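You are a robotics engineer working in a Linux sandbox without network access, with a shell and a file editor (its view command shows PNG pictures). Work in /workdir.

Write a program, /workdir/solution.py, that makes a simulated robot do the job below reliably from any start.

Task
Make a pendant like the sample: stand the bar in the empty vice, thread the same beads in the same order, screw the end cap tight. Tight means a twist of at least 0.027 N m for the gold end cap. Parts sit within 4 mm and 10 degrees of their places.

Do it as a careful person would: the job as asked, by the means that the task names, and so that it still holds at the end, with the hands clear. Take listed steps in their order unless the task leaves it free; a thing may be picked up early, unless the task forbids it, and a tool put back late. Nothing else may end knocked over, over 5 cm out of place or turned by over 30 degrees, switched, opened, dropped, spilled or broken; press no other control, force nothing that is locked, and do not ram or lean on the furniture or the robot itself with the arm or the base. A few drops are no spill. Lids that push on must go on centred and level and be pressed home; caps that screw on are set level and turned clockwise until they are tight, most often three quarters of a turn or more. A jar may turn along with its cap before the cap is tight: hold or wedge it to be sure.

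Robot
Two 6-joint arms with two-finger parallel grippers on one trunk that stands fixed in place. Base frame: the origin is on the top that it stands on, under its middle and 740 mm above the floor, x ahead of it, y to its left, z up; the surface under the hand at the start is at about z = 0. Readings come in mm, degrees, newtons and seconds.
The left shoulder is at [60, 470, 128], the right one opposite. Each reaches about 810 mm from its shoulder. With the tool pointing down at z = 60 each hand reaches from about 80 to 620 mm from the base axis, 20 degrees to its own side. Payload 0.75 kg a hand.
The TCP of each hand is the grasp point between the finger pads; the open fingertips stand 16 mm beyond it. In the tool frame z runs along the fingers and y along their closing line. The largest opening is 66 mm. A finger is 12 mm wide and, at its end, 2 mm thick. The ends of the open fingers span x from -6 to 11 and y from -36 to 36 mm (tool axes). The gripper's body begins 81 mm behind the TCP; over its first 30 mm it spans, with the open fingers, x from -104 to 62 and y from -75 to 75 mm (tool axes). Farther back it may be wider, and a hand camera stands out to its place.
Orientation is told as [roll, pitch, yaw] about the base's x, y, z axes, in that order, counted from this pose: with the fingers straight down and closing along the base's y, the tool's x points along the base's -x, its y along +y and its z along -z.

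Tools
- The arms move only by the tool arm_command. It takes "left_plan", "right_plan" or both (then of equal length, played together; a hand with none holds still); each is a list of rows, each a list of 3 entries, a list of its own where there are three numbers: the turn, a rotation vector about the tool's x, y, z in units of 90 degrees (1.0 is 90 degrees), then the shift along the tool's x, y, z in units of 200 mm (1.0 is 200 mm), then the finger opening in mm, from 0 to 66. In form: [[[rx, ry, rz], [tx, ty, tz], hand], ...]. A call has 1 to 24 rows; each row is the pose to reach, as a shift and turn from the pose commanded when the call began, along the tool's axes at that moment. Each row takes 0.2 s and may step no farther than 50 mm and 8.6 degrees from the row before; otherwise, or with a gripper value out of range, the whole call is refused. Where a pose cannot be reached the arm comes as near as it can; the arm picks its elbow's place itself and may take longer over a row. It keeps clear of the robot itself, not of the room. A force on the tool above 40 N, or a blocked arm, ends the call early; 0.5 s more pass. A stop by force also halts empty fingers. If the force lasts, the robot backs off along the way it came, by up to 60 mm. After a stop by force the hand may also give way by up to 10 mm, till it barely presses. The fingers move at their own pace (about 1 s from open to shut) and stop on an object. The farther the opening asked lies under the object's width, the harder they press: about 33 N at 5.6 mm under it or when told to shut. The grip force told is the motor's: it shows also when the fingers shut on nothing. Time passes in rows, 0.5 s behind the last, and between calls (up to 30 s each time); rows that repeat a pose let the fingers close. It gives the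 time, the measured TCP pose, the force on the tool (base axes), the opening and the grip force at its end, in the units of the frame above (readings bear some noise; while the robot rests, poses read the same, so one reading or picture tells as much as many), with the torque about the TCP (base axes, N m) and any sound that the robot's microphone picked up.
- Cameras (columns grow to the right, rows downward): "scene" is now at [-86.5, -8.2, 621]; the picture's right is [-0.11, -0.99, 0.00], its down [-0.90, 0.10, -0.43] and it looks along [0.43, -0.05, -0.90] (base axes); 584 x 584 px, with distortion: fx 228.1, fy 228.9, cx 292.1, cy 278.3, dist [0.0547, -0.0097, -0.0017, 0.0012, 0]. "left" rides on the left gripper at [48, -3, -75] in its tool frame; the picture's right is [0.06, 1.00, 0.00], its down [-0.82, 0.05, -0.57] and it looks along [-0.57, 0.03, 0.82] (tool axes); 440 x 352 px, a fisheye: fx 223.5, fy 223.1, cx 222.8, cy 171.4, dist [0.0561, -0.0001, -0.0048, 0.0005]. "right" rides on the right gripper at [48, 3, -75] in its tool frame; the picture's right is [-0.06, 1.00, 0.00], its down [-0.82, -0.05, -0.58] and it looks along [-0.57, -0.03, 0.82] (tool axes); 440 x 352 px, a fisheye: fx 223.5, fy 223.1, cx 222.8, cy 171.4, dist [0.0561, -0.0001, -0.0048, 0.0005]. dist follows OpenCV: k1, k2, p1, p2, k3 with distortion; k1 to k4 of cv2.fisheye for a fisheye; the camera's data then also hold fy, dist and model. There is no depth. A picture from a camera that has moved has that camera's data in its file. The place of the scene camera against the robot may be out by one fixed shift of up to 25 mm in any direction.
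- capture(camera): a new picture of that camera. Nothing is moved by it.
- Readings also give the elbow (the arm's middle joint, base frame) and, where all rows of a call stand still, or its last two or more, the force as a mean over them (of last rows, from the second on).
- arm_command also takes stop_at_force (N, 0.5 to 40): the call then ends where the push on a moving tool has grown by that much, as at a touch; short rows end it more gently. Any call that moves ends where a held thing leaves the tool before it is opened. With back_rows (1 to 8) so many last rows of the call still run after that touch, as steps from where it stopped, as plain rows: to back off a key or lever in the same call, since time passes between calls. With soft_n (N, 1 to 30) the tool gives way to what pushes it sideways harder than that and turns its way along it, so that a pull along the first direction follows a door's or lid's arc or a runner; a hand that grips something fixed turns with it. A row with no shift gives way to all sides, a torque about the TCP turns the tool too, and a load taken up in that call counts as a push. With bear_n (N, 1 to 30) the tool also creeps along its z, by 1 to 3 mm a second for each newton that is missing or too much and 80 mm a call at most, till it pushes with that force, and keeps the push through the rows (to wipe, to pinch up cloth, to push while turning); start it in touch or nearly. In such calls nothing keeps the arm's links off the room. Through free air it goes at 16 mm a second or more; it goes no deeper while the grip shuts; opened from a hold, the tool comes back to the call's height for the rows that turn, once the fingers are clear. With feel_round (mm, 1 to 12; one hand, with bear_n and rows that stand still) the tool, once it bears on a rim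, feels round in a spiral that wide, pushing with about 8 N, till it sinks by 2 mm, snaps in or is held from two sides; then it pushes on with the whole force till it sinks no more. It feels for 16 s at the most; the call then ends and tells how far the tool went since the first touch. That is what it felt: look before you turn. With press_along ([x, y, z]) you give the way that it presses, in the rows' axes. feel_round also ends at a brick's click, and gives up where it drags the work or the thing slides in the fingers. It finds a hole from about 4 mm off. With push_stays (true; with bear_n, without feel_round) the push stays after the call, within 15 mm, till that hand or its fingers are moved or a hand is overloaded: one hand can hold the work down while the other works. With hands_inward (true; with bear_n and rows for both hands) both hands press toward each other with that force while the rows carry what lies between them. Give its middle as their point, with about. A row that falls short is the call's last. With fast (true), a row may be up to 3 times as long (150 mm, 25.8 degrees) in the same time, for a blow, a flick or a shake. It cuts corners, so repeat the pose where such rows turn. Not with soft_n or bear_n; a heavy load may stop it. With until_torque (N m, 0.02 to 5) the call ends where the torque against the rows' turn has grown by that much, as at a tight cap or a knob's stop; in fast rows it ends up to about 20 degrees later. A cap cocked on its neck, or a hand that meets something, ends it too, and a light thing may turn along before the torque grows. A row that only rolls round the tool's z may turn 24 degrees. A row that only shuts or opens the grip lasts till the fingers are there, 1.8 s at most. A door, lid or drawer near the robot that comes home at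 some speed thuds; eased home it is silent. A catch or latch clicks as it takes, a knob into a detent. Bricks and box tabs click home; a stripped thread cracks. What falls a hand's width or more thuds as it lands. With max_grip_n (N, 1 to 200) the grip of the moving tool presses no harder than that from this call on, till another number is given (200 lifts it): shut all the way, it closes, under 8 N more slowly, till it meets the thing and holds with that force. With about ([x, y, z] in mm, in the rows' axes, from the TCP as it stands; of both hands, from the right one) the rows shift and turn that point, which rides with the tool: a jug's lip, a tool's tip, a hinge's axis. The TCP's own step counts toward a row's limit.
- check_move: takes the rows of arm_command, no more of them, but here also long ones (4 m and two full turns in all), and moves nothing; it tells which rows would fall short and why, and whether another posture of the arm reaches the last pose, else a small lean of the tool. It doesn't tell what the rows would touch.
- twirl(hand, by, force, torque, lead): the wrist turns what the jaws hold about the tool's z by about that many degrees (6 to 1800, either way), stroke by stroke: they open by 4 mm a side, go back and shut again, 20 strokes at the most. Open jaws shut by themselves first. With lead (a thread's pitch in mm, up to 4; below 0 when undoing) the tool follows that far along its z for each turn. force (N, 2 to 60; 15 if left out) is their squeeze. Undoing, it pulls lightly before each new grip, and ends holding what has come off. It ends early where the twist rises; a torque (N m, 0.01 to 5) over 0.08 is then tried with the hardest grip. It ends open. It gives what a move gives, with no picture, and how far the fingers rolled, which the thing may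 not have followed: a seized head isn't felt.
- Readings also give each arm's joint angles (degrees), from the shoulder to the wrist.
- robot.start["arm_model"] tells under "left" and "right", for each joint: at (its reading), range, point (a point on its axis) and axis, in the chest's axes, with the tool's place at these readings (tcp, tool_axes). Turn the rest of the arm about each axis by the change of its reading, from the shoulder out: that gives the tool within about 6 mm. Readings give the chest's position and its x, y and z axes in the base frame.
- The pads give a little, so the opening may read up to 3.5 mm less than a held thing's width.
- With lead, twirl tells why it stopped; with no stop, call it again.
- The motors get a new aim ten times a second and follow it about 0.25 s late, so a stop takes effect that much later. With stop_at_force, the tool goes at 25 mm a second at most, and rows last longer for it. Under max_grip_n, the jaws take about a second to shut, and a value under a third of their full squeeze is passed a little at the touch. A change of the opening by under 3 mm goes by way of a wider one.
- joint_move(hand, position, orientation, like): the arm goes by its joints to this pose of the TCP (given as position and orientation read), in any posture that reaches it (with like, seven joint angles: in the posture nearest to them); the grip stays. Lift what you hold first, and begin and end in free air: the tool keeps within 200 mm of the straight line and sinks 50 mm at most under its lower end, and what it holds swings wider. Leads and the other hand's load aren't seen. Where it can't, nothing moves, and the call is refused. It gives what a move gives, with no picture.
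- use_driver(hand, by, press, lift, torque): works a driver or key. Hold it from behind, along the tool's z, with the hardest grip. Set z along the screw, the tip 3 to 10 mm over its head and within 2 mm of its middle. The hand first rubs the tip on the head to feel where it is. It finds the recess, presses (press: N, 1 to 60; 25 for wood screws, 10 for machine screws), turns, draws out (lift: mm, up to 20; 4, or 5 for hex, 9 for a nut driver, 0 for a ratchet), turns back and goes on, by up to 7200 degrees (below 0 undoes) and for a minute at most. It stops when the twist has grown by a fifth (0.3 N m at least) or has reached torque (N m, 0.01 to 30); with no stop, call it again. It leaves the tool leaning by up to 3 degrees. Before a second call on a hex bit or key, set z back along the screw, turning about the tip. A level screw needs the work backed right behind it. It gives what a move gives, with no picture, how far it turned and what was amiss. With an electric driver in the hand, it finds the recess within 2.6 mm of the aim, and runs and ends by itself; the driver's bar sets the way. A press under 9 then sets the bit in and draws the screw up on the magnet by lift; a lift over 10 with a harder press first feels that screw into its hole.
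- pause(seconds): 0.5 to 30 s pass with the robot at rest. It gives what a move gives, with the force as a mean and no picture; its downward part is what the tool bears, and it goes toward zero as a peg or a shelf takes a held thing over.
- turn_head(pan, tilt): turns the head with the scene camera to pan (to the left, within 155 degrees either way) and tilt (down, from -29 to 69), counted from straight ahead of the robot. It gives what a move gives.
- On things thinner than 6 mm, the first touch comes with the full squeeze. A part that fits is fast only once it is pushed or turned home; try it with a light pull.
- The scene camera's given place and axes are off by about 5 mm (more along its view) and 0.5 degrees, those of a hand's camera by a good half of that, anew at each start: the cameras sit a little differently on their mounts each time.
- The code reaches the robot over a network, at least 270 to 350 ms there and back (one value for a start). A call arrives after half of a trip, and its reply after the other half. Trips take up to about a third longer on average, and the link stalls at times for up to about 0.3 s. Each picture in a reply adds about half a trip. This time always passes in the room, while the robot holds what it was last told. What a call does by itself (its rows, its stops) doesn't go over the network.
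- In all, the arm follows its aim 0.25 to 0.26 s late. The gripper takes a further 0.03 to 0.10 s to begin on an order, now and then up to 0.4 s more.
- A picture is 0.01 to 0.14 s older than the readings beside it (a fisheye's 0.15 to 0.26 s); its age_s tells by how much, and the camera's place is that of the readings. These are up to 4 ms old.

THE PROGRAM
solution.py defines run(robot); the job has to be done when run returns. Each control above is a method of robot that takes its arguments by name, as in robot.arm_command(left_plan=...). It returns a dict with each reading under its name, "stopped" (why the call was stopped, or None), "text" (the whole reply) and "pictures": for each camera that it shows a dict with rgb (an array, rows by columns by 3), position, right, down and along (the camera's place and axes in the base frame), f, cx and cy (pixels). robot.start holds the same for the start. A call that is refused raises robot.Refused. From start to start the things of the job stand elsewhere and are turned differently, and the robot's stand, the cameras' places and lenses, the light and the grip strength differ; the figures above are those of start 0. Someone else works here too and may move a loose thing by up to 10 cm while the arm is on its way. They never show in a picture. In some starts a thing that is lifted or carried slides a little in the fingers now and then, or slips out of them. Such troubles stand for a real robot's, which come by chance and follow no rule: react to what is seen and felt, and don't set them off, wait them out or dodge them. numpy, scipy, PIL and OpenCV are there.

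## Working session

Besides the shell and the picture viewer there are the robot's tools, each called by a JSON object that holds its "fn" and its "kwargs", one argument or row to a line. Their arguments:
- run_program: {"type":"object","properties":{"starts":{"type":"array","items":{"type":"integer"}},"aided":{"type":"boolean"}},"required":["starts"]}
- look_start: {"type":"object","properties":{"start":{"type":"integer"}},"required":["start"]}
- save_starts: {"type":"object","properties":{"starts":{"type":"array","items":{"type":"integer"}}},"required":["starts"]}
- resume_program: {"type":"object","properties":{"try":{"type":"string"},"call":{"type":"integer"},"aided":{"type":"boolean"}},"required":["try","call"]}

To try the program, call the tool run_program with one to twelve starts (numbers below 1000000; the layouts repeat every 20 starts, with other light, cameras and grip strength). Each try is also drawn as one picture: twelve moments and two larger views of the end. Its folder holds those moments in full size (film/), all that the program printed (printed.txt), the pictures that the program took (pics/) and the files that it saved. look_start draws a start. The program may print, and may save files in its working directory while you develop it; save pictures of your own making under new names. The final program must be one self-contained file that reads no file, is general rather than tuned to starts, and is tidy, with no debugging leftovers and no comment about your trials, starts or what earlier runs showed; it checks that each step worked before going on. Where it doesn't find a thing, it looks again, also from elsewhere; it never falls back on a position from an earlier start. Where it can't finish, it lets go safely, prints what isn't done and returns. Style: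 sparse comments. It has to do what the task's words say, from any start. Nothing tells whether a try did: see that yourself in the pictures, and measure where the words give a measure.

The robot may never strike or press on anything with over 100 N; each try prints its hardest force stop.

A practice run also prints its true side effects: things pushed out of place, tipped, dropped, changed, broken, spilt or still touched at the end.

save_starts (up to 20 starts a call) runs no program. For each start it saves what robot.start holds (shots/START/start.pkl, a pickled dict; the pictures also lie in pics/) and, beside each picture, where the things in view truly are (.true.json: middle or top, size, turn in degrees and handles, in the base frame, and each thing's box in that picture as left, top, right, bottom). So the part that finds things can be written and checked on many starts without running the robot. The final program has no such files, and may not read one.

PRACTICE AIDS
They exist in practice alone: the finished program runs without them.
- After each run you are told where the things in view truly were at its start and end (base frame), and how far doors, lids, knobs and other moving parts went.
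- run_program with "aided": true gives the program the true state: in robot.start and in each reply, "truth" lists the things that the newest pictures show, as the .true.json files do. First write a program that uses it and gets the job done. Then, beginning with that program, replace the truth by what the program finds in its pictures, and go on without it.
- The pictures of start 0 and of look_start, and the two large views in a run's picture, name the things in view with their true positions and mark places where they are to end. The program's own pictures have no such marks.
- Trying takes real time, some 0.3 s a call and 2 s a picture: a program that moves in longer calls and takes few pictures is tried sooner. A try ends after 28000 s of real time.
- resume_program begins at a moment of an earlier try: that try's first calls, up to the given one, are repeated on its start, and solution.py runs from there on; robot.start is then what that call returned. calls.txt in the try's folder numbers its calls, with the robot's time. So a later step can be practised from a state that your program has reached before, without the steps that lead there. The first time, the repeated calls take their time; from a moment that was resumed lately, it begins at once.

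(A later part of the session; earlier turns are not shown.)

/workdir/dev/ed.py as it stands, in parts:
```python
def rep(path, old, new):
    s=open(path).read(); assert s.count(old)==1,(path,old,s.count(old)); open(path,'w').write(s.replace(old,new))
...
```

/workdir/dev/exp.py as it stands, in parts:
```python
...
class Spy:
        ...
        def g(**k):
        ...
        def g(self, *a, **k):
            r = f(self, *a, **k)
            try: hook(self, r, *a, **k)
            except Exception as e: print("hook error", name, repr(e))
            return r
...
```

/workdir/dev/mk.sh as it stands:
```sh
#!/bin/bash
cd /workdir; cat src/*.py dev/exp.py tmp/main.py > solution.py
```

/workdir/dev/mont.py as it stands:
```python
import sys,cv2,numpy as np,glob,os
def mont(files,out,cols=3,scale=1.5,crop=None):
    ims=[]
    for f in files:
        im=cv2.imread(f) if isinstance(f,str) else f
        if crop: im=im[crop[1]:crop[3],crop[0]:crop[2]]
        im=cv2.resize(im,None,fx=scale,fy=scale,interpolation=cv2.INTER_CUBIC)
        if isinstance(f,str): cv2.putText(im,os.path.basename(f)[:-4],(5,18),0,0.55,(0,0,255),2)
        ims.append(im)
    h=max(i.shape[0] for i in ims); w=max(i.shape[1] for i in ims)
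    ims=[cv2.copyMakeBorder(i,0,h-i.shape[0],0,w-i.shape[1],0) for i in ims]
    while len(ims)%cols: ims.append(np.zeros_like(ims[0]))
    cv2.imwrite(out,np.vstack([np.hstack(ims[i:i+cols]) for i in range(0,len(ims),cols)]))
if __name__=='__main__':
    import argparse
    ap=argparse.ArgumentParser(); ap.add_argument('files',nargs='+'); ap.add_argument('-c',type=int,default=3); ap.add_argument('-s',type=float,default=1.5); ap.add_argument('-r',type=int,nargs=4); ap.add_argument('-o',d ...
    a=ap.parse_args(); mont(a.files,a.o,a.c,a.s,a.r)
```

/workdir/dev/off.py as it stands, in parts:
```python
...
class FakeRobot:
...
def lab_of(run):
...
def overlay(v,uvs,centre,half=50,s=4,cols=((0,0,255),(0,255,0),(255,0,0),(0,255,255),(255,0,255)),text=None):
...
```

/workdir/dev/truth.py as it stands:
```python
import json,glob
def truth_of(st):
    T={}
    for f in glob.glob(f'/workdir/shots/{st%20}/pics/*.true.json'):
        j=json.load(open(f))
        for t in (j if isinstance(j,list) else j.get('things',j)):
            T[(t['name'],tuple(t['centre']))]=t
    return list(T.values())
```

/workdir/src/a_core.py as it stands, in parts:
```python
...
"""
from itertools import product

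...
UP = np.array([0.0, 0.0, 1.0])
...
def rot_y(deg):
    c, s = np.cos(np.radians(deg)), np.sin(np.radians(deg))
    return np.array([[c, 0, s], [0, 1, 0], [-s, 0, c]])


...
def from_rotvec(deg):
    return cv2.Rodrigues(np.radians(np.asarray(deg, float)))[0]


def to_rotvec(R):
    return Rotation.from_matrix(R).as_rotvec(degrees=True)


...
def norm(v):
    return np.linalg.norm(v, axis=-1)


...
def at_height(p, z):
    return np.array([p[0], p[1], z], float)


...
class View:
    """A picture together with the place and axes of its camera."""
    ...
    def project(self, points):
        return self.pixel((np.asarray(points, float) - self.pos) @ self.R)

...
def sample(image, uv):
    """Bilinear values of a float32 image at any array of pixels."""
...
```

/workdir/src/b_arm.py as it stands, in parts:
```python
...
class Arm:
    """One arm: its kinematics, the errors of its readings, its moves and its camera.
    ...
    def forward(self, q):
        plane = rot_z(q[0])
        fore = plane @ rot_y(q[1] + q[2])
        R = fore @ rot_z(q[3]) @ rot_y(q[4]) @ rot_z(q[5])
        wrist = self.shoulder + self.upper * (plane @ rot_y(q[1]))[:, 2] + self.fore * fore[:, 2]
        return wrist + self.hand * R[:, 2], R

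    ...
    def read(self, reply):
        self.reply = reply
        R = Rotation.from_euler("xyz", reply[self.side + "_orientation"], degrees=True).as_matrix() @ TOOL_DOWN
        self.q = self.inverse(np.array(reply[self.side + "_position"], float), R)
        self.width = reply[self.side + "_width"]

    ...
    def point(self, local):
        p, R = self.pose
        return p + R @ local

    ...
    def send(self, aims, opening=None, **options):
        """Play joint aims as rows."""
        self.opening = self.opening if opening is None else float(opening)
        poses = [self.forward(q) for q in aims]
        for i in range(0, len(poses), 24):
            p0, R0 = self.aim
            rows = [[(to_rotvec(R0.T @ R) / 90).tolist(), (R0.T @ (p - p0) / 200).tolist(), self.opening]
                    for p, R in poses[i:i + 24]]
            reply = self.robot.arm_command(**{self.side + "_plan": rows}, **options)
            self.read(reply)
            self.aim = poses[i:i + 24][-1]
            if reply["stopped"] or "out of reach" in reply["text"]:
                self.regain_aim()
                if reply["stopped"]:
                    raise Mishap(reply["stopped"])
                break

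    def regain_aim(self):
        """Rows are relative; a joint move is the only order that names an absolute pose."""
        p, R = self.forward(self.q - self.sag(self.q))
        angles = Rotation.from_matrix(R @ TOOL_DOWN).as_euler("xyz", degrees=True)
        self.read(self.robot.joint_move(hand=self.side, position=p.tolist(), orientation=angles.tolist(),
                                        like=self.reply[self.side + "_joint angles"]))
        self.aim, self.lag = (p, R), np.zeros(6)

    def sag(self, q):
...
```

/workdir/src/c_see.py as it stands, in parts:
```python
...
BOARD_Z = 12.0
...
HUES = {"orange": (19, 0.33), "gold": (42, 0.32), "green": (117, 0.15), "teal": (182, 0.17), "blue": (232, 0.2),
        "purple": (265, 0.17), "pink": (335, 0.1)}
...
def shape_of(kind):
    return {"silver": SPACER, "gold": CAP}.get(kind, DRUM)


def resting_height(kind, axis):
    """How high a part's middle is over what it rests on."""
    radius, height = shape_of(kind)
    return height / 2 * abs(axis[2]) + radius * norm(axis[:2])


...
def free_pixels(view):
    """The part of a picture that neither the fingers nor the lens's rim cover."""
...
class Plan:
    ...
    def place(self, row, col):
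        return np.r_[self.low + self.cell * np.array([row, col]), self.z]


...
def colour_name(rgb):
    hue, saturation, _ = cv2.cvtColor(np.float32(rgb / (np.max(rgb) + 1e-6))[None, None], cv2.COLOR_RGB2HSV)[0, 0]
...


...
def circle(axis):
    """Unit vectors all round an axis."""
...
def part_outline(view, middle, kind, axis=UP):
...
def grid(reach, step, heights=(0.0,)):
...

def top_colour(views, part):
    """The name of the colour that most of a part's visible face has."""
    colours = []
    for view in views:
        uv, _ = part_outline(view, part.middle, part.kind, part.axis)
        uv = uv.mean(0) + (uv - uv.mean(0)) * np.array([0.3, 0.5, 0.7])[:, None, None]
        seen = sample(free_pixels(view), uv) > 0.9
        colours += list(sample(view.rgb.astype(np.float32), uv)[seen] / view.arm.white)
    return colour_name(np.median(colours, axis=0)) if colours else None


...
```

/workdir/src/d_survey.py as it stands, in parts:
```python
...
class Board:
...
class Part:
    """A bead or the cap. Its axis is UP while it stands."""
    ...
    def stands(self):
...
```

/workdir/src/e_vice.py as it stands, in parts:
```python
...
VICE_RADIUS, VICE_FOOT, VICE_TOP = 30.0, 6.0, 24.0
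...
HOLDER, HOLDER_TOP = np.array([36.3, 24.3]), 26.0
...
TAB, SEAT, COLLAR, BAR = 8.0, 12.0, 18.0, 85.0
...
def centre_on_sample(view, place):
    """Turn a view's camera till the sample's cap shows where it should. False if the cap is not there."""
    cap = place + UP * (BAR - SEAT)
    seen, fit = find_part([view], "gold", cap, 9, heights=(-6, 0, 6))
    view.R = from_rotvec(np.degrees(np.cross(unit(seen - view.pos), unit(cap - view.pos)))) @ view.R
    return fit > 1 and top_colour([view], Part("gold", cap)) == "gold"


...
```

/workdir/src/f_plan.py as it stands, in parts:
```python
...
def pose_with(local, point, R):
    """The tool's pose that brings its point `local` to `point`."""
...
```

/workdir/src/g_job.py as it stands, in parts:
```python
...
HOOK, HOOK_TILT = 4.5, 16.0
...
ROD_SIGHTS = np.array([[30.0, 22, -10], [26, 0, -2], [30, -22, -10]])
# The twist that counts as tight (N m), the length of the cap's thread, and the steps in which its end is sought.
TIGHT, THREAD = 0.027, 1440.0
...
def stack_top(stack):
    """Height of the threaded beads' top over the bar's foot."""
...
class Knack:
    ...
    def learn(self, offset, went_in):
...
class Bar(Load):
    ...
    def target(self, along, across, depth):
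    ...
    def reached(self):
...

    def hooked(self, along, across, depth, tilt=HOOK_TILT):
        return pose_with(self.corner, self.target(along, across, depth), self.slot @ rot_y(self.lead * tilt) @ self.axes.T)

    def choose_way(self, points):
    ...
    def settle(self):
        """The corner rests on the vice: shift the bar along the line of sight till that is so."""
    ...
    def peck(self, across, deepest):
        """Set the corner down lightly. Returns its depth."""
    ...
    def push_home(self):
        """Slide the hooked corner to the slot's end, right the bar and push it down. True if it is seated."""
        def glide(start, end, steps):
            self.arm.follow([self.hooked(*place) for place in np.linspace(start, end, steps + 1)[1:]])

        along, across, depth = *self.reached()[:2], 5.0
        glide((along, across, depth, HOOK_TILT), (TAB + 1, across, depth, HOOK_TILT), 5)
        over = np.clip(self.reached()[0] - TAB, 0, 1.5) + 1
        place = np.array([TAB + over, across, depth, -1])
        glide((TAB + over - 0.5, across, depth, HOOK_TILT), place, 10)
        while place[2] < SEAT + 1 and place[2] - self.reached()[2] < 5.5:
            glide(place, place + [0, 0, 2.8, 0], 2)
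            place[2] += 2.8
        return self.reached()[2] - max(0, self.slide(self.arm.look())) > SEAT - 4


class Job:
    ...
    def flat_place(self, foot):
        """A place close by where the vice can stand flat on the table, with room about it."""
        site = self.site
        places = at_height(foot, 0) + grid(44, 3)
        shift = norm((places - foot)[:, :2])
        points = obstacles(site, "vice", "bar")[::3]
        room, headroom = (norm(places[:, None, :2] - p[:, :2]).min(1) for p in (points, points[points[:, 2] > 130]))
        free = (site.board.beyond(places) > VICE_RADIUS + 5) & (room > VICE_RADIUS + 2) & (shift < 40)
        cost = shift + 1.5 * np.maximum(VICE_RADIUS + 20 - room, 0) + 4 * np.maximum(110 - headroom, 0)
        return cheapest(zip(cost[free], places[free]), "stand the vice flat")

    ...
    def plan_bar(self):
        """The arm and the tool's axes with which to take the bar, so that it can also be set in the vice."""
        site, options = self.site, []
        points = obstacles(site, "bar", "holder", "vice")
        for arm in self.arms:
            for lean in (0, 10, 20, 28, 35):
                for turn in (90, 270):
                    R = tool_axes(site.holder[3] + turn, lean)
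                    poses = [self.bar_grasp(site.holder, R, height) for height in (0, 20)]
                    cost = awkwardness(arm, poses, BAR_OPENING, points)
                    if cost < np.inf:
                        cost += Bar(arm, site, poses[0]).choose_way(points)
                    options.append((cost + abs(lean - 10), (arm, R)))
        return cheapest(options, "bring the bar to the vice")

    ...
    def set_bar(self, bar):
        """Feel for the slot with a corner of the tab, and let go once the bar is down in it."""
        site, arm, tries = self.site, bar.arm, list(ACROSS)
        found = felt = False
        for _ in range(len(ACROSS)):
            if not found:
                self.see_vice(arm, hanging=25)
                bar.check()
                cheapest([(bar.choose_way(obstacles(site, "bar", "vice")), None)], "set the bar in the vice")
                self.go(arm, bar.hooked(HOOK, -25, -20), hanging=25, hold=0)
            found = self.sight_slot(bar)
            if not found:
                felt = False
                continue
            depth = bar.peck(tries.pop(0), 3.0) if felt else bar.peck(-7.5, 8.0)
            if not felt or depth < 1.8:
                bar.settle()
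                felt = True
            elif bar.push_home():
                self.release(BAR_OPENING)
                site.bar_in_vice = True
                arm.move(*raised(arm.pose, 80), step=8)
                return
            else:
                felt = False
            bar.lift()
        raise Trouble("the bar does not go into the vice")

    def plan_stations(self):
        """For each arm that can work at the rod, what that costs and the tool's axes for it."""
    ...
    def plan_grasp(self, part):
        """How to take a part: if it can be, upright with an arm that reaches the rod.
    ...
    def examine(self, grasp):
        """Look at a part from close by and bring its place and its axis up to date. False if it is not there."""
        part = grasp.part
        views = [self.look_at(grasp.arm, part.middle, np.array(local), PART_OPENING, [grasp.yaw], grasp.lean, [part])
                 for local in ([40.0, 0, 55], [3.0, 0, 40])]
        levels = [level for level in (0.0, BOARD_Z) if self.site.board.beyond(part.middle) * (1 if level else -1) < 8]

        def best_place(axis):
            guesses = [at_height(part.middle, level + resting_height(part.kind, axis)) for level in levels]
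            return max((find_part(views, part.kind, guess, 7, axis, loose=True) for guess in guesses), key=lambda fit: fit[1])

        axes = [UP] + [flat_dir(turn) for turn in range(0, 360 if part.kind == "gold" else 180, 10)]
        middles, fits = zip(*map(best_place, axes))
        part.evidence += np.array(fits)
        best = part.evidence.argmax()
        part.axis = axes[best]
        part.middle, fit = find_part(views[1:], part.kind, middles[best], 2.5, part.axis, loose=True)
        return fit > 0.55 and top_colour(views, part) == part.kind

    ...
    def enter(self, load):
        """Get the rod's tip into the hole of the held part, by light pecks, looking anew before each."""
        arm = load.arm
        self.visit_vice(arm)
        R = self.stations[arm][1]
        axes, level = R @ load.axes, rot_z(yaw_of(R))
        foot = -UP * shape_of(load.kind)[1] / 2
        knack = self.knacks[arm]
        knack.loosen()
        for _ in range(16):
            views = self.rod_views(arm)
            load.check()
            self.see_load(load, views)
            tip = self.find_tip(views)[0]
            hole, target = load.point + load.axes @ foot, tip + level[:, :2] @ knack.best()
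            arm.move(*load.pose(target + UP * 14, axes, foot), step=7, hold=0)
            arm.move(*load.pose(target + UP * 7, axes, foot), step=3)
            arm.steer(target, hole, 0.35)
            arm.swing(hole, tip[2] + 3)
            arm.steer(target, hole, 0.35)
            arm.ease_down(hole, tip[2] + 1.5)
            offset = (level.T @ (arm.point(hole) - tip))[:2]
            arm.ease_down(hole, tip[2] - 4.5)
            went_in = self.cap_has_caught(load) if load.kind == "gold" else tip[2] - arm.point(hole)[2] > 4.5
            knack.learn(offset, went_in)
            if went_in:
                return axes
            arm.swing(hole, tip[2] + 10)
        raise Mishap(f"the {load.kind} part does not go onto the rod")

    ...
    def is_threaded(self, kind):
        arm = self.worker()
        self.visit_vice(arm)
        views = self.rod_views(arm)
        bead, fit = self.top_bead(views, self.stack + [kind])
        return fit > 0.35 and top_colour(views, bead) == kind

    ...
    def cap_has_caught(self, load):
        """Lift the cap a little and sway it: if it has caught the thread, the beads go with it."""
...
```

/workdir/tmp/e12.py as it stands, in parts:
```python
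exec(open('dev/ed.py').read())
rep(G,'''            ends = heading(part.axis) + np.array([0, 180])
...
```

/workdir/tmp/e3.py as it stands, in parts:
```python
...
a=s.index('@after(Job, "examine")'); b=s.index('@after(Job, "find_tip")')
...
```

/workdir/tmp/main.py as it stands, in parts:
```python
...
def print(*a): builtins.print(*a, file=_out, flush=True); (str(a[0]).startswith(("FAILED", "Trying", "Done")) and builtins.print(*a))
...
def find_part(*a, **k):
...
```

```bash
cd /workdir; cat > tmp/r98.py <<'E'
import sys; sys.path.insert(0,'/workdir/dev')
from off import *
run='039_start98'
arms,views,conv=lab_of(run)
vs=views[28:30]
part=Part('silver',np.array([158.1,-87.1,4.]))
ims=[]
for v in vs:
    uv,_=part_outline(v,part.middle,'silver'); ims.append(overlay(v,[uv],v.project(part.middle),half=30,s=8))
    uv = uv.mean(0) + (uv - uv.mean(0)) * np.array([0.3, 0.5, 0.7])[:, None, None]
    c=np.median((sample(v.rgb.astype(np.float32),uv)/v.arm.white).reshape(-1,3),0); print(c,cv2.cvtColor(np.float32(c/c.max())[None,None],cv2.COLOR_RGB2HSV),v.arm.white)
print(top_colour(vs,part))
mont(ims,'/workdir/tmp/m.png',2,1)
E
python tmp/r98.py; sed -n 110,125p runs/039_start98/calls.txt
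```

```text
[36.32 32.82 28.35] [[[33.64  0.22  1.  ]]] [1.05 1.01 0.94]
[96.84 85.04 81.78] [[[13.    0.16  1.  ]]] [1.05 1.01 0.94]
gold
110 239.6 s arm_command
111 239.9 s capture
112 242.2 s arm_command
113 253.2 s arm_command
114 254.3 s arm_command
115 254.7 s capture
116 257.2 s arm_command
117 257.5 s capture
118 259.4 s arm_command
119 264.1 s arm_command
120 268.0 s arm_command
121 269.1 s joint_move
122 274.9 s arm_command
123 276.0 s joint_move
```

View /workdir/tmp/m.png

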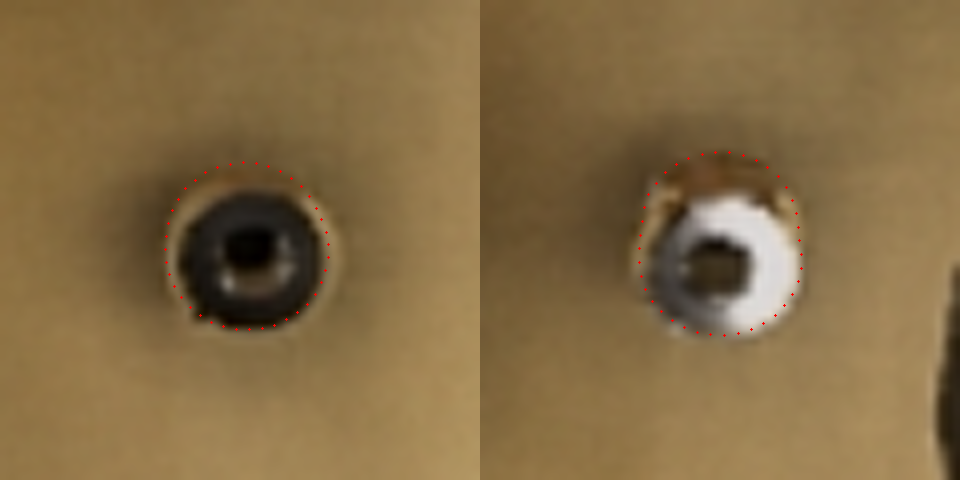

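```bash
cd /workdir; grep -hE "left the tool|not in the fingers|askew|thud" runs/*/out.txt runs/*/printed.txt | cut -c1-170 | sort | uniq -c | sort -rn | head -30; grep -lE "left the tool|not in the fingers" runs/*/out.txt runs/*/printed.txt; ls runs/*/log.pkl | wc -l; grep -lE "slide" runs/*/out.txt runs/*/printed.txt | cut -d/ -f2 | sort -u | wc -l
```

```text
      4 Trying again: the blue part sits askew in the fingers
      2 Trying again: the silver part sits askew in the fingers
      2 Trying again: the purple part sits askew in the fingers
      2 Trying again: stopped in row 24 (right hand): the held thing left the tool; the commanded pose is now the measured one
      2 Trying again: stopped in row 2 (right hand): the held thing left the tool; the commanded pose is now the measured one
      2 FAILED ['run', 'run', 'close', 'screw', 'roll', 'send'] Mishap('stopped in row 1 (right hand): the held thing left the tool; the commanded pose is now the measured one')
      2 FAILED ['run', 'bar_only', 'set_bar', 'peck', 'touch', 'swing', 'send'] Mishap('stopped in row 4 (left hand): the held thing left the tool; the commanded pose is now the 
      1   !! 773 arm_command stopped in row 1 (right hand): the held thing left the tool; the commanded pose is now the measured one [] close/screw
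      1   !! 721 arm_command stopped in row 2 (right hand): the held thing left the tool; the commanded pose is now the measured one [] close/screw/grip_cap
      1   !! 59 arm_command stopped in row 2 (left hand): the held thing left the tool; the commanded pose is now the measured one [] take_bar
      1   !! 561 arm_command stopped in row 24 (right hand): the held thing left the tool; the commanded pose is now the measured one ['heard: thud'] close/fetch/set_down
      1   !! 261 arm_command stopped in row 1 (left hand): the held thing left the tool; the commanded pose is now the measured one [] 
      1   !! 204 arm_command stopped in row 1 (left hand): the held thing left the tool; the commanded pose is now the measured one [] 
      1   !! 1811 arm_command None ['heard: thud'] thread/release
      1   !! 120 arm_command stopped in row 4 (left hand): the held thing left the tool; the commanded pose is now the measured one [] set_bar
runs/025_start12/out.txt
runs/027_start20/out.txt
runs/028_start25/out.txt
runs/035_start74/out.txt
runs/038_start96/out.txt
runs/019_start12/printed.txt
runs/027_start20/printed.txt
runs/028_start25/printed.txt
runs/035_start74/printed.txt
runs/038_start96/printed.txt
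129
52
```

```bash
cd /workdir; cat > tmp/col.py <<'E'
import sys; sys.path.insert(0,'/workdir/dev')
from off import *
rows=[]
for f in sorted(glob.glob('/workdir/runs/03[2-9]_*/log.pkl')):
    run=f.split('/')[-2]
    try: arms,views,conv=lab_of(run)
    except Exception as e: continue
    D=pickle.load(open(f,'rb'))
    for n in D['notes'] or []:
        if n['what']=='examine':
            vs=views[n['pic']-2:n['pic']]
            T=[t for t in vs[-1].truth if t['name'].endswith(('bead','cap')) and norm(conv(t['centre'])-n['middle'])<9]
            part=Part(n['kind'],n['middle']); part.axis=n['axis']
            rows.append((run,n['pic'],'ex',vs,part,T[0]['name'].split()[0] if T else None))
        if n['what']=='threaded':
            vs=views[n['pic']-3:n['pic']]
            kind=n['kind']; st=n['stack']+[kind]; h=stack_top(st)-shape_of(kind)[1]/2
            foot=n['vice'][:3]-UP*SEAT
            m,fit=find_part(vs,kind,foot+UP*h,7*h/BAR,heights=np.arange(-1,6.) if kind=='gold' else (0.,))
            T=[t for v in vs for t in v.truth if t['name'].startswith(kind) and norm(conv(t['centre'])-m)<9]
            rows.append((run,n['pic'],'th',vs,Part(kind,m),kind if T else None))
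out=[]
for run,pic,tag,vs,part,true in rows:
    out.append(dict(run=run,pic=pic,tag=tag,kind=part.kind,middle=part.middle,axis=part.axis,true=true,
      views=[dict(rgb=v.rgb,pos=v.pos,R=v.R,focal=v.focal,middle=v.middle,dist=v.dist,tool=v.tool,width=v.width,white=v.arm.white) for v in vs]))
pickle.dump(out,open('/workdir/tmp/col.pkl','wb')); print(len(out))
E
time python tmp/col.py
```

```text
453
real	0m22.059s
user	0m16.449s
sys	0m5.751s
```

```bash
cd /workdir; grep -B6 -A10 "left the tool" runs/035_start74/out.txt | cut -c1-220 | head -50; echo; grep -B3 -A6 "left the tool" runs/025_start12/out.txt | cut -c1-220 | head -30;  echo; grep -B3 -A6 "left the tool" runs/028_start25/out.txt | cut -c1-220 | head -30; grep -B3 -A3 "left the tool" runs/019_start12/printed.txt | cut -c1-220 | head -20
```

```text
examine 116 r (150, 37, -2.5) gold True [ 267.8 -235.5    6. ] -30 1.9 [ 267 -234    6] y-119 t88
  grip close/fetch/pick 0.0 26.3
sought gold [('green', 122, [132.0, -206.0, 18.0]), ('pink', 99, [180.0, -250.0, 18.0]), ('gold', 63, [264.0, -231.0, 6.0])]
examine 122 r (135, 24, -2.5) gold True [ 266.8 -233.4    6. ] -30 2.39 [ 267 -232    6] y-118 t88
examine 124 r (150, 37, -2.5) gold True [ 267.6 -234.     6. ] -30 2.12 [ 267 -232    6] y-118 t88
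  grip close/fetch/pick 10.2 32.7
  !! 561 arm_command stopped in row 24 (right hand): the held thing left the tool; the commanded pose is now the measured one ['heard: thud'] close/fetch/set_down
Trying again: stopped in row 24 (right hand): the held thing left the tool; the commanded pose is now the measured one
  threaded False 0.59 [-1.1 -0.2 -1. ] [ 267 -127    6] y-171 t88
sought gold [('green', 122, [132.0, -206.0, 18.0]), ('pink', 99, [180.0, -250.0, 18.0]), ('gold', 53, [268.0, -126.0, 6.0])]
examine 134 r (-180, -12, -2.5) gold True [ 268.  -127.1    6. ] -90 1.6 [ 267 -127    6] y-171 t88
examine 136 r (180, -15, -2.5) gold True [ 269.  -126.9    6. ] -80 1.47 [ 267 -127    6] y-171 t88
  grip close/fetch/pick 12.0 32.1
  down gold [ 437. -115.    6.] -15
examine 138 r (45, 0, 0) gold True [ 441.8 -119.4    6. ] 130 1.65 [ 442 -120    6] y47 t87
examine 140 l (310, 37, 0) gold True [ 442.8 -120.7    6. ] 130 1.53 [ 442 -120    6] y47 t87
  grip close/fetch/pick 10.6 33.2
  down gold [301.  38.   6.] -31

grip20 no press [ 0.06  1.28 -1.99] -94 10.5 [-0.3, -5.0, 1.1] 0.19 [(24.0, 117.0, 0), (110.0, 44.0, 2)] 0.54
  grip  10.5 17.9
ready [-0.23 -0.16 -1.86] 25 10.5 [-1.4, 9.4, 3.3] 0.03 [(24.0, 117.0, 0), (109.0, 45.0, 2)] -0.13
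  !! 204 arm_command stopped in row 1 (left hand): the held thing left the tool; the commanded pose is now the measured one [] 
grip20 press3 torque 0.1533 +- 0.0144 [0.2, 0.18, 0.16, 0.1, 0.14, 0.22, 0.19, 0.2, 0.14, 0.16, 0.16, 0.16, 0.15, 0.14, 0.14, 0.2, 0.18, 0.17, 0.27, 0.14, 0.17, 0.12, 0.13, -0.14]
grip20 press3 [ 2.83  1.36 -4.68] -89 0.0 [-1.5, 3.4, -0.5] -0.14 [(24.0, 109.0, 0), (66.0, 109.0, 9), (109.0, 39.0, 9)] 0.05
  grip  10.5 17.8
ready [ 0.58 -0.33 -2.57] 25 10.5 [-2.4, 8.4, 1.6] -0.03 [(24.0, 109.0, 0), (109.0, 39.0, 3)] -0.08
until 0.02 None [ 1.    0.14 -3.39] -4 10.5 [-1.5, 8.8, 1.2] 0.08 [(24.0, 108.0, 0), (109.0, 36.0, 2)] 0.5
until 0.02 None [ 1.79  0.83 -4.26] -34 10.5 [-1.0, 7.0, 1.7] 0.1 [(24.0, 108.0, 0), (109.0, 35.0, 1)] 0.49
--
until 0.04 None [ 2.3   0.33 -5.57] -64 9.4 [1.9, -4.9, 7.2] 0.12 [(24.0, 107.0, 0), (66.0, 104.0, 5), (109.0, 34.0, 5)] 0.69
  grip  10.1 32.8
ready [-0.18 -0.66 -3.15] 25 10.1 [-3.2, 11.5, 2.8] -0.04 [(24.0, 107.0, 0), (109.0, 35.0, 0)] -0.08
  !! 261 arm_command stopped in row 1 (left hand): the held thing left the tool; the commanded pose is now the measured one [] 
grip200 press4 torque 0.16 +- 0.0148 [0.17, 0.17, 0.25, 0.15, 0.22, 0.23, 0.23, 0.2, 0.3, 0.18, 0.24, 0.18, 0.23, 0.18, -0.03, 0.07, 0.09, 0.14, 0.16, 0.08, 0.1, 0.1, 0.09, 0.11]
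grip200 press4 [ 1.45  1.11 -4.43] -94 0.0 [-1.3, 4.6, -0.9] 0.11 [(24.0, 105.0, 0), (66.0, 104.0, 9), (109.0, 34.0, 9)] 0.74

  peck 74 7 [3.05 5.66 2.02] way 0 0 [-3.6 10.9  3.4]
  peck 96 0 [ 4.65 -1.85  2.11] way 0 0 [-4.2 11.6  1.9]
  slide 22 -1.5 [173 -39  90] y-178 t17 [168.5  -48.56  34.77   1.31]
  !! 120 arm_command stopped in row 4 (left hand): the held thing left the tool; the commanded pose is now the measured one [] set_bar
FAILED ['run', 'bar_only', 'set_bar', 'peck', 'touch', 'swing', 'send'] Mishap('stopped in row 4 (left hand): the held thing left the tool; the commanded pose is now the measured one')
parts [('purple', 224), ('blue', 199), ('pink', 185), ('green', 174), ('orange', 168), ('teal', 124), ('silver', 113), ('gold', 103), ('silver', 97), ('silver', 44)] vice [187.43 -16.3   35.47 137.11   0.     0.  ]
The sample, from the vice up: silver, teal, purple, orange, blue, silver
bar plan left 0 lean 0
  !! 59 arm_command stopped in row 2 (left hand): the held thing left the tool; the commanded pose is now the measured one [] take_bar
Traceback (most recent call last):
  File "solution.py", line 1633, in run
    try: job.run()
```

```bash
cd /workdir; cat > tmp/col2.py <<'E'
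import sys; sys.path.insert(0,'/workdir/dev')
from off import *
R=pickle.load(open('/workdir/tmp/col.pkl','rb'))
class A: pass
def mk(d):
    v=View.__new__(View); v.__dict__.update(d); v.fisheye=True; v.arm=A(); v.arm.white=d['white']; return v
def shares(views,part):
    names=[]
    for view in views:
        uv,_=part_outline(view,part.middle,part.kind,part.axis)
        uv=uv.mean(0)+(uv[::2]-uv.mean(0))*np.array([0.3,0.5,0.7])[:,None,None]
        seen=sample(free_pixels(view),uv)>0.9
        names+=[colour_name(c) for c in sample(view.rgb.astype(np.float32),uv)[seen]/view.arm.white]
    return {k:names.count(k)/max(1,len(names)) for k in list(HUES)+['silver']}
from collections import defaultdict
S=defaultdict(list)
for r in R:
    vs=[mk(d) for d in r['views']]; p=Part(r['kind'],r['middle']); p.axis=r['axis']
    s=shares(vs,p); old=top_colour(vs,p)
    if r['true']==r['kind']:
        S[r['tag'],r['kind']].append([s[k] for k in s])
        if s[r['kind']]<0.4 or old!=r['kind']: print(r['run'],r['pic'],r['tag'],r['kind'],'old',old,{k:round(v,2) for k,v in s.items() if v>.1})
    else: print('   NEG',r['run'],r['pic'],r['tag'],r['kind'],'true',r['true'],'old',old,{k:round(v,2) for k,v in s.items() if v>.1})
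print(list(s))
for k in sorted(S): a=np.array(S[k]); print(k,len(a),'min',a.min(0),'max',a.max(0))
E
time python tmp/col2.py
```

```text
   NEG 032_start42 121 th purple true None old teal {'teal': 0.96}
   NEG 032_start42 176 th purple true None old teal {'teal': 0.94}
   NEG 032_start42 210 th purple true None old teal {'teal': 0.95}
   NEG 032_start42 214 th purple true None old teal {'teal': 0.97}
   NEG 032_start42 222 ex purple true None old gold {'gold': 1.0}
   NEG 032_start42 300 th silver true None old blue {'blue': 0.85, 'silver': 0.13}
   NEG 032_start42 304 th silver true None old blue {'blue': 0.88, 'silver': 0.12}
   NEG 032_start42 321 th silver true None old blue {'blue': 0.91}
   NEG 032_start42 325 th silver true None old blue {'blue': 0.88, 'silver': 0.11}
032_start42 421 ex silver old gold {'gold': 0.57, 'silver': 0.43}
032_start42 541 ex silver old gold {'gold': 0.48, 'silver': 0.52}
   NEG 032_start54 182 th gold true None old silver {'gold': 0.12, 'silver': 0.86}
   NEG 032_start54 194 th gold true None old silver {'gold': 0.11, 'silver': 0.87}
   NEG 032_start54 206 th gold true None old silver {'gold': 0.13, 'silver': 0.81}
   NEG 035_start71 31 ex silver true None old gold {'gold': 1.0}
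   NEG 035_start74 128 th gold true None old silver {'gold': 0.15, 'silver': 0.83}
   NEG 035_start76 35 ex silver true None old gold {'gold': 0.63, 'silver': 0.37}
   NEG 035_start76 55 th teal true None old silver {'silver': 0.99}
   NEG 035_start76 59 th teal true None old silver {'silver': 0.99}
   NEG 035_start76 97 th orange true None old purple {'purple': 0.92}
   NEG 035_start76 101 th orange true None old purple {'purple': 0.91}
   NEG 035_start76 125 th blue true None old orange {'orange': 0.85}
   NEG 035_start76 129 th blue true None old orange {'orange': 0.83, 'silver': 0.11}
   NEG 035_start76 143 th blue true None old orange {'orange': 0.82, 'silver': 0.11}
   NEG 035_start76 147 th blue true None old orange {'orange': 0.83, 'silver': 0.11}
   NEG 035_start76 165 th blue true None old orange {'orange': 0.83}
   NEG 035_start76 169 th blue true None old orange {'orange': 0.84}
   NEG 035_start76 187 th blue true None old orange {'orange': 0.85}
   NEG 035_start76 191 th blue true None old orange {'orange': 0.83}
   NEG 035_start76 203 th blue true None old orange {'orange': 0.86}
   NEG 035_start76 221 th blue true None old orange {'orange': 0.86}
   NEG 038_start77 41 th silver true None old silver {'silver': 0.99}
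   NEG 038_start77 78 th purple true None old teal {'teal': 0.92}
   NEG 038_start77 130 th silver true None old blue {'blue': 0.87}
   NEG 038_start78 85 th blue true None old orange {'orange': 0.83, 'silver': 0.16}
   NEG 039_start82 104 th blue true None old orange {'orange': 0.84, 'silver': 0.12}
039_start98 30 ex silver old gold {'gold': 0.33, 'silver': 0.65}
['orange', 'gold', 'green', 'teal', 'blue', 'purple', 'pink', 'silver']
('ex', 'blue') 50 min [0.   0.   0.   0.   0.71 0.   0.   0.  ] max [0.02 0.   0.   0.   1.   0.27 0.03 0.08]
('ex', 'gold') 61 min [0.   0.65 0.   0.   0.   0.   0.   0.01] max [0.   0.99 0.   0.   0.   0.   0.   0.35]
('ex', 'orange') 28 min [0.88 0.   0.   0.   0.   0.   0.   0.01] max [0.99 0.   0.   0.   0.   0.   0.02 0.12]
('ex', 'purple') 29 min [0.   0.   0.   0.   0.   0.88 0.   0.  ] max [0.02 0.01 0.   0.   0.   1.   0.09 0.07]
('ex', 'silver') 81 min [0.   0.   0.   0.   0.   0.   0.   0.43] max [0.03 0.57 0.02 0.   0.   0.   0.   1.  ]
('ex', 'teal') 27 min [0.   0.   0.   0.93 0.   0.   0.   0.  ] max [0.   0.   0.07 1.   0.   0.   0.   0.03]
('th', 'blue') 20 min [0.   0.   0.   0.   0.89 0.   0.   0.02] max [0.   0.01 0.   0.   0.98 0.04 0.02 0.08]
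('th', 'gold') 19 min [0.   0.88 0.   0.   0.   0.   0.   0.  ] max [0.   1.   0.01 0.   0.   0.   0.   0.11]
('th', 'orange') 21 min [0.89 0.   0.   0.   0.   0.   0.   0.02] max [0.98 0.01 0.   0.   0.   0.   0.02 0.09]
('th', 'purple') 21 min [0.   0.   0.   0.   0.   0.91 0.   0.  ] max [0.   0.   0.   0.   0.04 1.   0.04 0.05]
('th', 'silver') 41 min [0.   0.   0.   0.   0.   0.   0.   0.92] max [0.01 0.06 0.01 0.01 0.05 0.02 0.   1.  ]
('th', 'teal') 21 min [0.   0.   0.   0.97 0.   0.   0.   0.  ] max [0.   0.   0.01 1.   0.   0.   0.   0.03]
real	0m9.852s
user	0m8.167s
sys	0m1.682s
```

```bash
cd /workdir; cat > tmp/col3.py <<'E'
exec(open('/workdir/tmp/col2.py').read().split('from collections')[0])
def shares(views,part):
    names=[]
    for view in views:
        radius,height=shape_of(part.kind)
        if part.kind=='silver' and part.stands():
            uv=view.project(part.middle+UP*height/2+circle(UP)[::2]*np.array([3.0,3.6,4.2])[:,None,None])
        else:
            uv,_=part_outline(view,part.middle,part.kind,part.axis)
            uv=uv.mean(0)+(uv[::2]-uv.mean(0))*np.array([0.3,0.5,0.7])[:,None,None]
        seen=sample(free_pixels(view),uv)>0.9
        names+=[colour_name(c) for c in sample(view.rgb.astype(np.float32),uv)[seen]/view.arm.white]
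    return {k:names.count(k)/max(1,len(names)) for k in list(HUES)+['silver']}
pos=[];neg=[];g=[];gn=[]
for r in R:
    vs=[mk(d) for d in r['views']]; p=Part(r['kind'],r['middle']); p.axis=r['axis']
    if r['true']==r['kind']=='silver': pos.append((round(shares(vs,p)['silver'],2),r['run'],r['pic'],r['tag'],p.stands()))
    if r['true']==r['kind']=='gold': g.append((round(shares(vs,p)['gold'],2),r['run'],r['pic'],r['tag'],p.stands()))
    if r['true']==r['kind'] and r['tag']=='ex' and r['kind'] in('gold','silver'):
        other='gold' if r['kind']=='silver' else 'silver'
        level=p.middle[2]-resting_height(p.kind,p.axis)
        m,fit=find_part(vs,other,at_height(p.middle,level+resting_height(other,UP)),7,UP,loose=True)
        (neg if other=='silver' else gn).append((round(shares(vs,Part(other,m))[other],2),round(fit,2),r['run'],r['pic']))
print('silver',*sorted(pos)[:8],sep='\n'); print('gold as silver',*sorted(neg)[-6:],sep='\n')
print('gold',*sorted(g)[:6],sep='\n'); print('silver as gold',*sorted(gn)[-6:],sep='\n')
E
time python tmp/col3.py
```

```text
silver
(0.45, '032_start42', 445, 'ex', np.True_)
(0.46, '032_start42', 421, 'ex', np.True_)
(0.5, '032_start42', 517, 'ex', np.True_)
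(0.52, '032_start42', 373, 'ex', np.True_)
(0.52, '032_start42', 397, 'ex', np.True_)
(0.52, '032_start42', 469, 'ex', np.True_)
(0.53, '032_start42', 493, 'ex', np.True_)
(0.56, '032_start42', 541, 'ex', np.True_)
gold as silver
(0.38, 0.36, '032_start54', 218)
(0.39, 0.51, '032_start54', 214)
(0.42, 0.35, '032_start54', 164)
(0.42, 0.45, '032_start54', 178)
(0.43, 0.65, '032_start54', 168)
(0.44, 0.64, '032_start54', 232)
gold
(0.65, '032_start54', 170, 'ex', np.False_)
(0.7, '032_start54', 220, 'ex', np.False_)
(0.71, '032_start54', 168, 'ex', np.False_)
(0.74, '032_start54', 178, 'ex', np.False_)
(0.74, '032_start54', 190, 'ex', np.False_)
(0.75, '032_start54', 202, 'ex', np.False_)
silver as gold
(0.52, 0.42, '032_start42', 493)
(0.52, 0.43, '032_start42', 541)
(0.54, 0.43, '032_start42', 469)
(0.56, 0.37, '032_start42', 397)
(0.56, 0.38, '032_start42', 517)
(0.57, 0.79, '032_start42', 292)
real	0m9.822s
user	0m9.315s
sys	0m0.994s
```

```bash
cd /workdir; cat > tmp/r98.py <<'E'
import sys; sys.path.insert(0,'/workdir/dev')
from off import *
run='039_start98'
arms,views,conv=lab_of(run)
D=pickle.load(open(f'/workdir/runs/{run}/log.pkl','rb'))
j=Job(FakeRobot(D['start'])); j.arms=list(arms.values()); site=j.site; site.arms=j.arms
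T={}
for e in D["log"]:
    for t in e[5]: T[t["name"] + (str(np.round(t["centre"][0] / 40))+str(np.round(t["centre"][1] / 40)) if "silver" in t["name"] else "")] = t
site.board = Board(*D["board"])
bar = [t for e in D["log"][:14] for t in e[5] if t["name"] == "pendant bar"][0]
site.holder = np.r_[conv(bar["centre"])[:2], HOLDER_TOP, bar["yaw"]]
site.sample = at_height(conv(T["sample pendant"]["centre"]), BOARD_Z + VICE_TOP)
site.vice = [n for n in D["notes"] if "vice" in n][-1]["vice"]
site.parts = [Part(t["name"].split()[0], conv(t["centre"]), 100) for t in T.values() if t["name"].endswith(("bead", "cap")) and t["centre"][2] < 25]
site.bar_in_vice=True; j.plan_stations()
arm=arms['left']; arm.q=views[-1].q.copy(); arm.width=28; j.busy=arm
part=[p for p in site.parts if p.kind=='silver' and p.middle[1]>200][0]
g=j.plan_grasp(part); print(g.arm.side,g.yaw,g.lean,g.shift,arm.q)
def send(self,aims,opening=None,**k):
    P=[self.forward(q) for q in aims]
    for i,(a,b) in enumerate(zip(P,P[1:])):
        print(i+1,aims[i+1].round(),b[0].round(),round(norm(a[0]-b[0])),round(norm(to_rotvec(a[1].T@b[1])),1))
    raise SystemExit
Arm.send=send
j.examine(g)
E
python tmp/r98.py
```

```text
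left -15 -24 -2.5 [-80.15  62.37  33.99   0.49  83.93  13.6 ]
1 [-80.  60.  29.   0.  89.  14.] [160. -95.  86.] 13 0.0
2 [-80.  60.  27.   0.  91.  14.] [160. -94.  99.] 13 0.0
3 [-80.  61.  24.   0.  94.  14.] [159. -93. 104.] 5 0.8
4 [-80.  62.  20.   0.  97.  14.] [159. -93. 114.] 10 0.3
5 [-80.  62.  18.   0.  99.  14.] [159. -92. 130.] 15 0.7
6 [-80.  60.  17.   0.  99.  14.] [159. -91. 151.] 22 1.9
7 [-80.  58.  19.   1.  99.  14.] [159. -89. 159.] 8 0.7
8 [-80.  56.  19.   1.  98.  14.] [159. -88. 172.] 13 1.5
9 [-79.  56.  20.   1. 104.   9.] [166. -66. 171.] 23 8.2
10 [-78.  50.  31.   0. 101.   5.] [169. -45. 170.] 21 5.3
11 [-77.  45.  40.   0.  98.   1.] [174. -23. 169.] 23 5.2
12 [-76.  41.  47.  -0.  97.  -3.] [178.  -1. 168.] 23 5.3
13 [-74.  38.  53.  -1.  95.  -6.] [182.  21. 167.] 23 5.3
14 [-73.  34.  59.  -2.  94.  -9.] [186.  44. 166.] 23 5.3
15 [-71.  31.  64.  -3.  94. -12.] [191.  66. 165.] 23 5.3
16 [-69.  28.  69.  -4.  93. -15.] [195.  88. 164.] 23 5.3
17 [-66.  25.  74.  -5.  93. -18.] [199. 110. 163.] 23 5.3
18 [-64.  22.  78.  -6.  92. -20.] [203. 132. 162.] 23 5.3
19 [-61.  20.  82.  -7.  92. -22.] [208. 154. 162.] 23 5.3
20 [-57.  17.  86.  -9.  92. -23.] [212. 177. 161.] 23 5.3
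21 [-54.  15.  90. -10.  92. -25.] [216. 199. 160.] 23 5.3
22 [-50.  12.  93. -11.  93. -25.] [220. 222. 160.] 23 5.3
23 [-46.  10.  96. -12.  93. -26.] [224. 244. 159.] 23 5.3
24 [-46.  12.  98. -12.  90. -25.] [225. 243. 142.] 17 0.9
25 [-46.  13.  99. -12.  88. -24.] [225. 243. 130.] 12 0.0
26 [-46.  14. 101. -12.  86. -24.] [225. 243. 118.] 12 0.1
27 [-46.  15. 102. -12.  84. -24.] [225. 243. 107.] 12 0.0
28 [-46.  16. 103. -12.  82. -23.] [225. 243.  95.] 12 0.0
29 [-46.  17. 104. -12.  80. -23.] [225. 243.  84.] 12 0.0
30 [-46.  18. 105. -12.  78. -22.] [225. 243.  72.] 12 0.0
31 [-46.  19. 106. -12.  75. -22.] [225. 243.  60.] 12 0.0
32 [-46.  21. 107. -12.  73. -21.] [224. 243.  49.] 12 0.0
33 [-46.  21. 107. -12.  73. -21.] [224. 243.  49.] 0 0.0
34 [-46.  21. 107. -12.  73. -21.] [224. 243.  49.] 0 0.0
```

```bash
cd /workdir; cat dev/ed.py; cat > tmp/e1.py <<'E'
exec(open('dev/ed.py').read())
rep(B,'''        poses = [self.forward(q) for q in aims]
        for i in range(0, len(poses), 24):
''','''        poses = [self.aim]
        for p, R in map(self.forward, aims):
            p0, R0 = poses[-1]
            turn = to_rotvec(R0.T @ R)
            rolls_only = norm(turn[:2]) + norm(p - p0) < 0.1
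            n = int(1 + max(norm(p - p0) / 48, norm(turn) / (23 if rolls_only else 8.3)))
            poses += [(p0 + t * (p - p0), R0 @ from_rotvec(t * turn)) for t in np.arange(1, n) / n] + [(p, R)]
        for i in range(1, len(poses), 24):
''')
rep(B,'"""Play joint aims as rows."""','"""Play joint aims as rows, splitting those that would step too far."""')
rep(C,'''def top_colour(views, part):
    """The name of the colour that most of a part's visible face has."""
    colours = []
    for view in views:
        uv, _ = part_outline(view, part.middle, part.kind, part.axis)
        uv = uv.mean(0) + (uv - uv.mean(0)) * np.array([0.3, 0.5, 0.7])[:, None, None]
        seen = sample(free_pixels(view), uv) > 0.9
        colours += list(sample(view.rgb.astype(np.float32), uv)[seen] / view.arm.white)
    return colour_name(np.median(colours, axis=0)) if colours else None
''','''def has_colour(views, part):
    """Whether most of a part's visible face has the colour of its kind. Silver also mirrors the table."""
    names = []
    for view in views:
        uv, _ = part_outline(view, part.middle, part.kind, part.axis)
        uv = uv.mean(0) + (uv - uv.mean(0)) * np.array([0.3, 0.5, 0.7])[:, None, None]
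        seen = sample(free_pixels(view), uv) > 0.9
        names += map(colour_name, sample(view.rgb.astype(np.float32), uv)[seen] / view.arm.white)
    return names.count(part.kind) > (0.38 if part.kind == "silver" else 0.55) * len(names)
''')
rep(E,'top_colour([view], Part("gold", cap)) == "gold"','has_colour([view], Part("gold", cap))')
rep(G,'top_colour(views, part) == part.kind','has_colour(views, part)')
rep(G,'top_colour(views, bead) == kind','has_colour(views, bead)')
rep(G,'options.append((cost + abs(lean - 10), (arm, R)))','options.append((cost + (lean - 10) ** 2 / 4, (arm, R)))')
rep(G,'(shift < 40)','(shift < 43)')
rep(G,'grid(44, 3)','grid(44, 2)')
rep(G,'''    def hooked(self, along, across, depth, tilt=HOOK_TILT):
        return pose_with(self.corner, self.target(along, across, depth), self.slot @ rot_y(self.lead * tilt) @ self.axes.T)
''','''    def hooked(self, along, across, depth, tilt=HOOK_TILT, rock=0.0):
        axes = self.slot @ rot_y(self.lead * tilt) @ from_rotvec([rock, 0, 0])
        return pose_with(self.corner, self.target(along, across, depth), axes @ self.axes.T)
''')
rep(G,'''        """Slide the hooked corner to the slot's end, right the bar and push it down. True if it is seated."""''',
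'''        """Slide the hooked corner to the slot's end, right the bar and push it down, rocking it if it jams.

        True if it is seated.
        """''')
rep(G,'''        place = np.array([TAB + over, across, depth, -1])
        glide((TAB + over - 0.5, across, depth, HOOK_TILT), place, 10)
        while place[2] < SEAT + 1 and place[2] - self.reached()[2] < 5.5:
            glide(place, place + [0, 0, 2.8, 0], 2)
            place[2] += 2.8
''','''        place = np.array([TAB + over, across, depth, -1, 0])
        glide((TAB + over - 0.5, across, depth, HOOK_TILT, 0), place, 10)
        while place[2] < SEAT + 1 and place[2] - self.reached()[2] < 5.5:
            glide(place, place + [0, 0, 2.8, 0, 0], 2)
            place[2] += 2.8
        for rock in (4, -4, -4, 4):
            if SEAT / 2 < self.reached()[2] < SEAT - 1.5:
                glide(place, place + [0, 0, 0, 0, rock], 3)
                place[4] += rock
''')
rep(G,'''            depth = bar.peck(tries.pop(0), 3.0) if felt else bar.peck(-7.5, 8.0)
            if not felt or depth < 1.8:
                bar.settle()
                felt = True
            elif bar.push_home():
''','''            depth = bar.peck(tries.pop(0), 3.0) if felt else bar.peck(-7.5, 8.0)
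            if not felt or depth < 1.8:
                bar.settle()
                felt = True
            elif abs(bar.reached()[1]) < 4.5 and bar.push_home():
''')
rep(G,'''            went_in = self.cap_has_caught(load) if load.kind == "gold" else tip[2] - arm.point(hole)[2] > 4.5
            knack.learn(offset, went_in)
            if went_in:
                return axes
''','''            depth = tip[2] - arm.point(hole)[2]
            if self.cap_has_caught(load) if load.kind == "gold" else depth > 4.5:
                knack.learn(offset, True)
                return axes
            if abs(depth - RESTING) < 1.5:
                knack.learn(offset, False)
            else:
                load.point[2] -= np.clip(depth - RESTING, -4, 4)
''')
rep(G,'''        """Get the rod's tip into the hole of the held part, by light pecks, looking anew before each."""''',
'''        """Get the rod's tip into the hole of the held part, by light pecks, looking anew before each.

        A miss tells where not to aim or, if it comes at another height than expected, how the part sits in the fingers.
        """''')
rep(G,'''# The twist that counts''','''# How far the tip reaches into the rim of a hole that it misses.
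RESTING = 0.6
# The twist that counts''')
E
python tmp/e1.py; grep -n "top_colour" src/*.py tmp/main_hooks.py dev/exp.py
```

```text
def rep(path, old, new):
    s=open(path).read(); assert s.count(old)==1,(path,old,s.count(old)); open(path,'w').write(s.replace(old,new))
def between(path,a,b,new):
    s=open(path).read(); i=s.index(a); j=s.index(b,i) if b else len(s); open(path,'w').write(s[:i]+new+s[j:])
A,B,C,D,E,F,G=['/workdir/src/'+n+'.py' for n in 'a_core b_arm c_see d_survey e_vice f_plan g_job'.split()]
M='/workdir/tmp/main.py'
```

```bash
cd /workdir; cat > tmp/e2.py <<'E'
exec(open('dev/ed.py').read())
rep(G,'''            if self.cap_has_caught(load) if load.kind == "gold" else depth > 4.5:
                knack.learn(offset, True)
                return axes
            if abs(depth - RESTING) < 1.5:
                knack.learn(offset, False)
            else:
                load.point[2] -= np.clip(depth - RESTING, -4, 4)
''','''            went_in = self.cap_has_caught(load) if load.kind == "gold" else depth > 4.5
            knack.learn(offset, went_in)
            if went_in:
                return axes
            if abs(depth - RESTING) > 1.5:
                load.point[2] -= np.clip(depth - RESTING, -4, 4)
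''')
rep(G,"A miss tells where not to aim or, if it comes at another height than expected, how the part sits in the fingers.","A miss tells where not to aim and, by the height at which it comes, how deep the part sits in the fingers.")
E
python tmp/e2.py; grep -hE "peck .* out " runs/03[89]*/out.txt | grep -v "| .* 8[0-9]\.[0-9]>[0-9.]*$" | sed -E 's/.* out +([-0-9.]+) .*/\1/' | sort -n | tr '\n' ' '; echo;  grep -hE "peck .* IN " runs/03[89]*/out.txt | sed -E 's/.* IN +([-0-9.]+) .*/\1/' | sort -n | tr '\n' ' '
cat > tmp/sm.py <<'E'
import sys; sys.path.insert(0,'/workdir/dev')
from off import *
out=[]
for f in sorted(glob.glob('/workdir/runs/03[2-9]_*/log.pkl')):
    run=f.split('/')[-2]
    try: arms,views,conv=lab_of(run)
    except Exception as e: continue
    for v in views:
        if 'read_sample' in v.tag and 'look_about' not in v.tag:
            T=[t for t in v.truth if t['name'].startswith('sample')]
            if not T: continue
            place=at_height(conv(T[0]['centre']),36); ok=centre_on_sample(v,place)
            part=Part('gold',place+UP*73)
            uv,_=part_outline(v,part.middle,'gold'); uv = uv.mean(0) + (uv - uv.mean(0)) * np.array([0.3, 0.5, 0.7])[:, None, None]
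            n=[colour_name(c) for c in sample(v.rgb.astype(np.float32),uv).reshape(-1,3)/v.arm.white]
            out.append((round(n.count('gold')/len(n),2),ok,run))
print(len(out),sorted(out)[:8])
E
python tmp/sm.py
```

```text
-0.9 -0.9 -0.6 -0.0 0.1 0.6 0.7 0.8 0.8 1.0 1.1 1.2 1.9 2.1 2.3 3.0 3.5 3.7 3.8 3.9 4.0 4.0 4.1 4.1 4.3 4.4 
-0.6 1.7 1.7 2.1 2.8 3.1 3.2 3.7 4.4 4.6 4.6 4.8 4.8 4.8 4.8 4.9 4.9 4.9 5.1 5.4 5.4 5.6 5.7 5.9 5.9 6.2 6.2 6.3 6.6 6.8 6.9 6.9 7.1 7.2 7.2 7.4 7.6 7.7 7.7 7.8 7.8 7.8 7.9 8.0 8.0 8.2 8.2 8.2 8.2 8.3 8.3 8.3 8.4 8.5 8.5 8.5 8.5 8.6 8.6 8.8 8.8 8.9 9.0 9.0 9.2 9.2 9.4 9.4 9.6 9.6 9.8 10.0 10.3 10.5 52 [(0.91, True, '032_start54'), (0.93, True, '032_start42'), (0.93, True, '032_start56'), (0.93, True, '032_start56'), (0.93, True, '032_start56'), (0.93, True, '035_start74'), (0.93, True, '038_start96'), (0.94, True, '032_start42')]
```

```bash
cd /workdir; cat > tmp/e3.py <<'E'
exec(open('dev/ed.py').read())
rep(B,'''            if reply["stopped"] or "out of reach" in reply["text"]:
                self.regain_aim()
''','''            if reply["stopped"] or "out of reach" in reply["text"]:
                self.aim = self.forward(self.q)
                self.regain_aim()
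''')
rep(B,'''        self.read(self.robot.joint_move(hand=self.side, position=p.tolist(), orientation=angles.tolist(),
                                        like=self.reply[self.side + "_joint angles"]))
        self.aim, self.lag = (p, R), np.zeros(6)
''','''        with suppress(self.robot.Refused):
            self.read(self.robot.joint_move(hand=self.side, position=p.tolist(), orientation=angles.tolist(),
                                            like=self.reply[self.side + "_joint angles"]))
            self.aim, self.lag = (p, R), np.zeros(6)
''')
rep(A,'from itertools import product','from contextlib import suppress\nfrom itertools import product')
E
python tmp/e3.py; sh dev/mk.sh; python -c "import solution; print('ok')"
```

```text
ok
```

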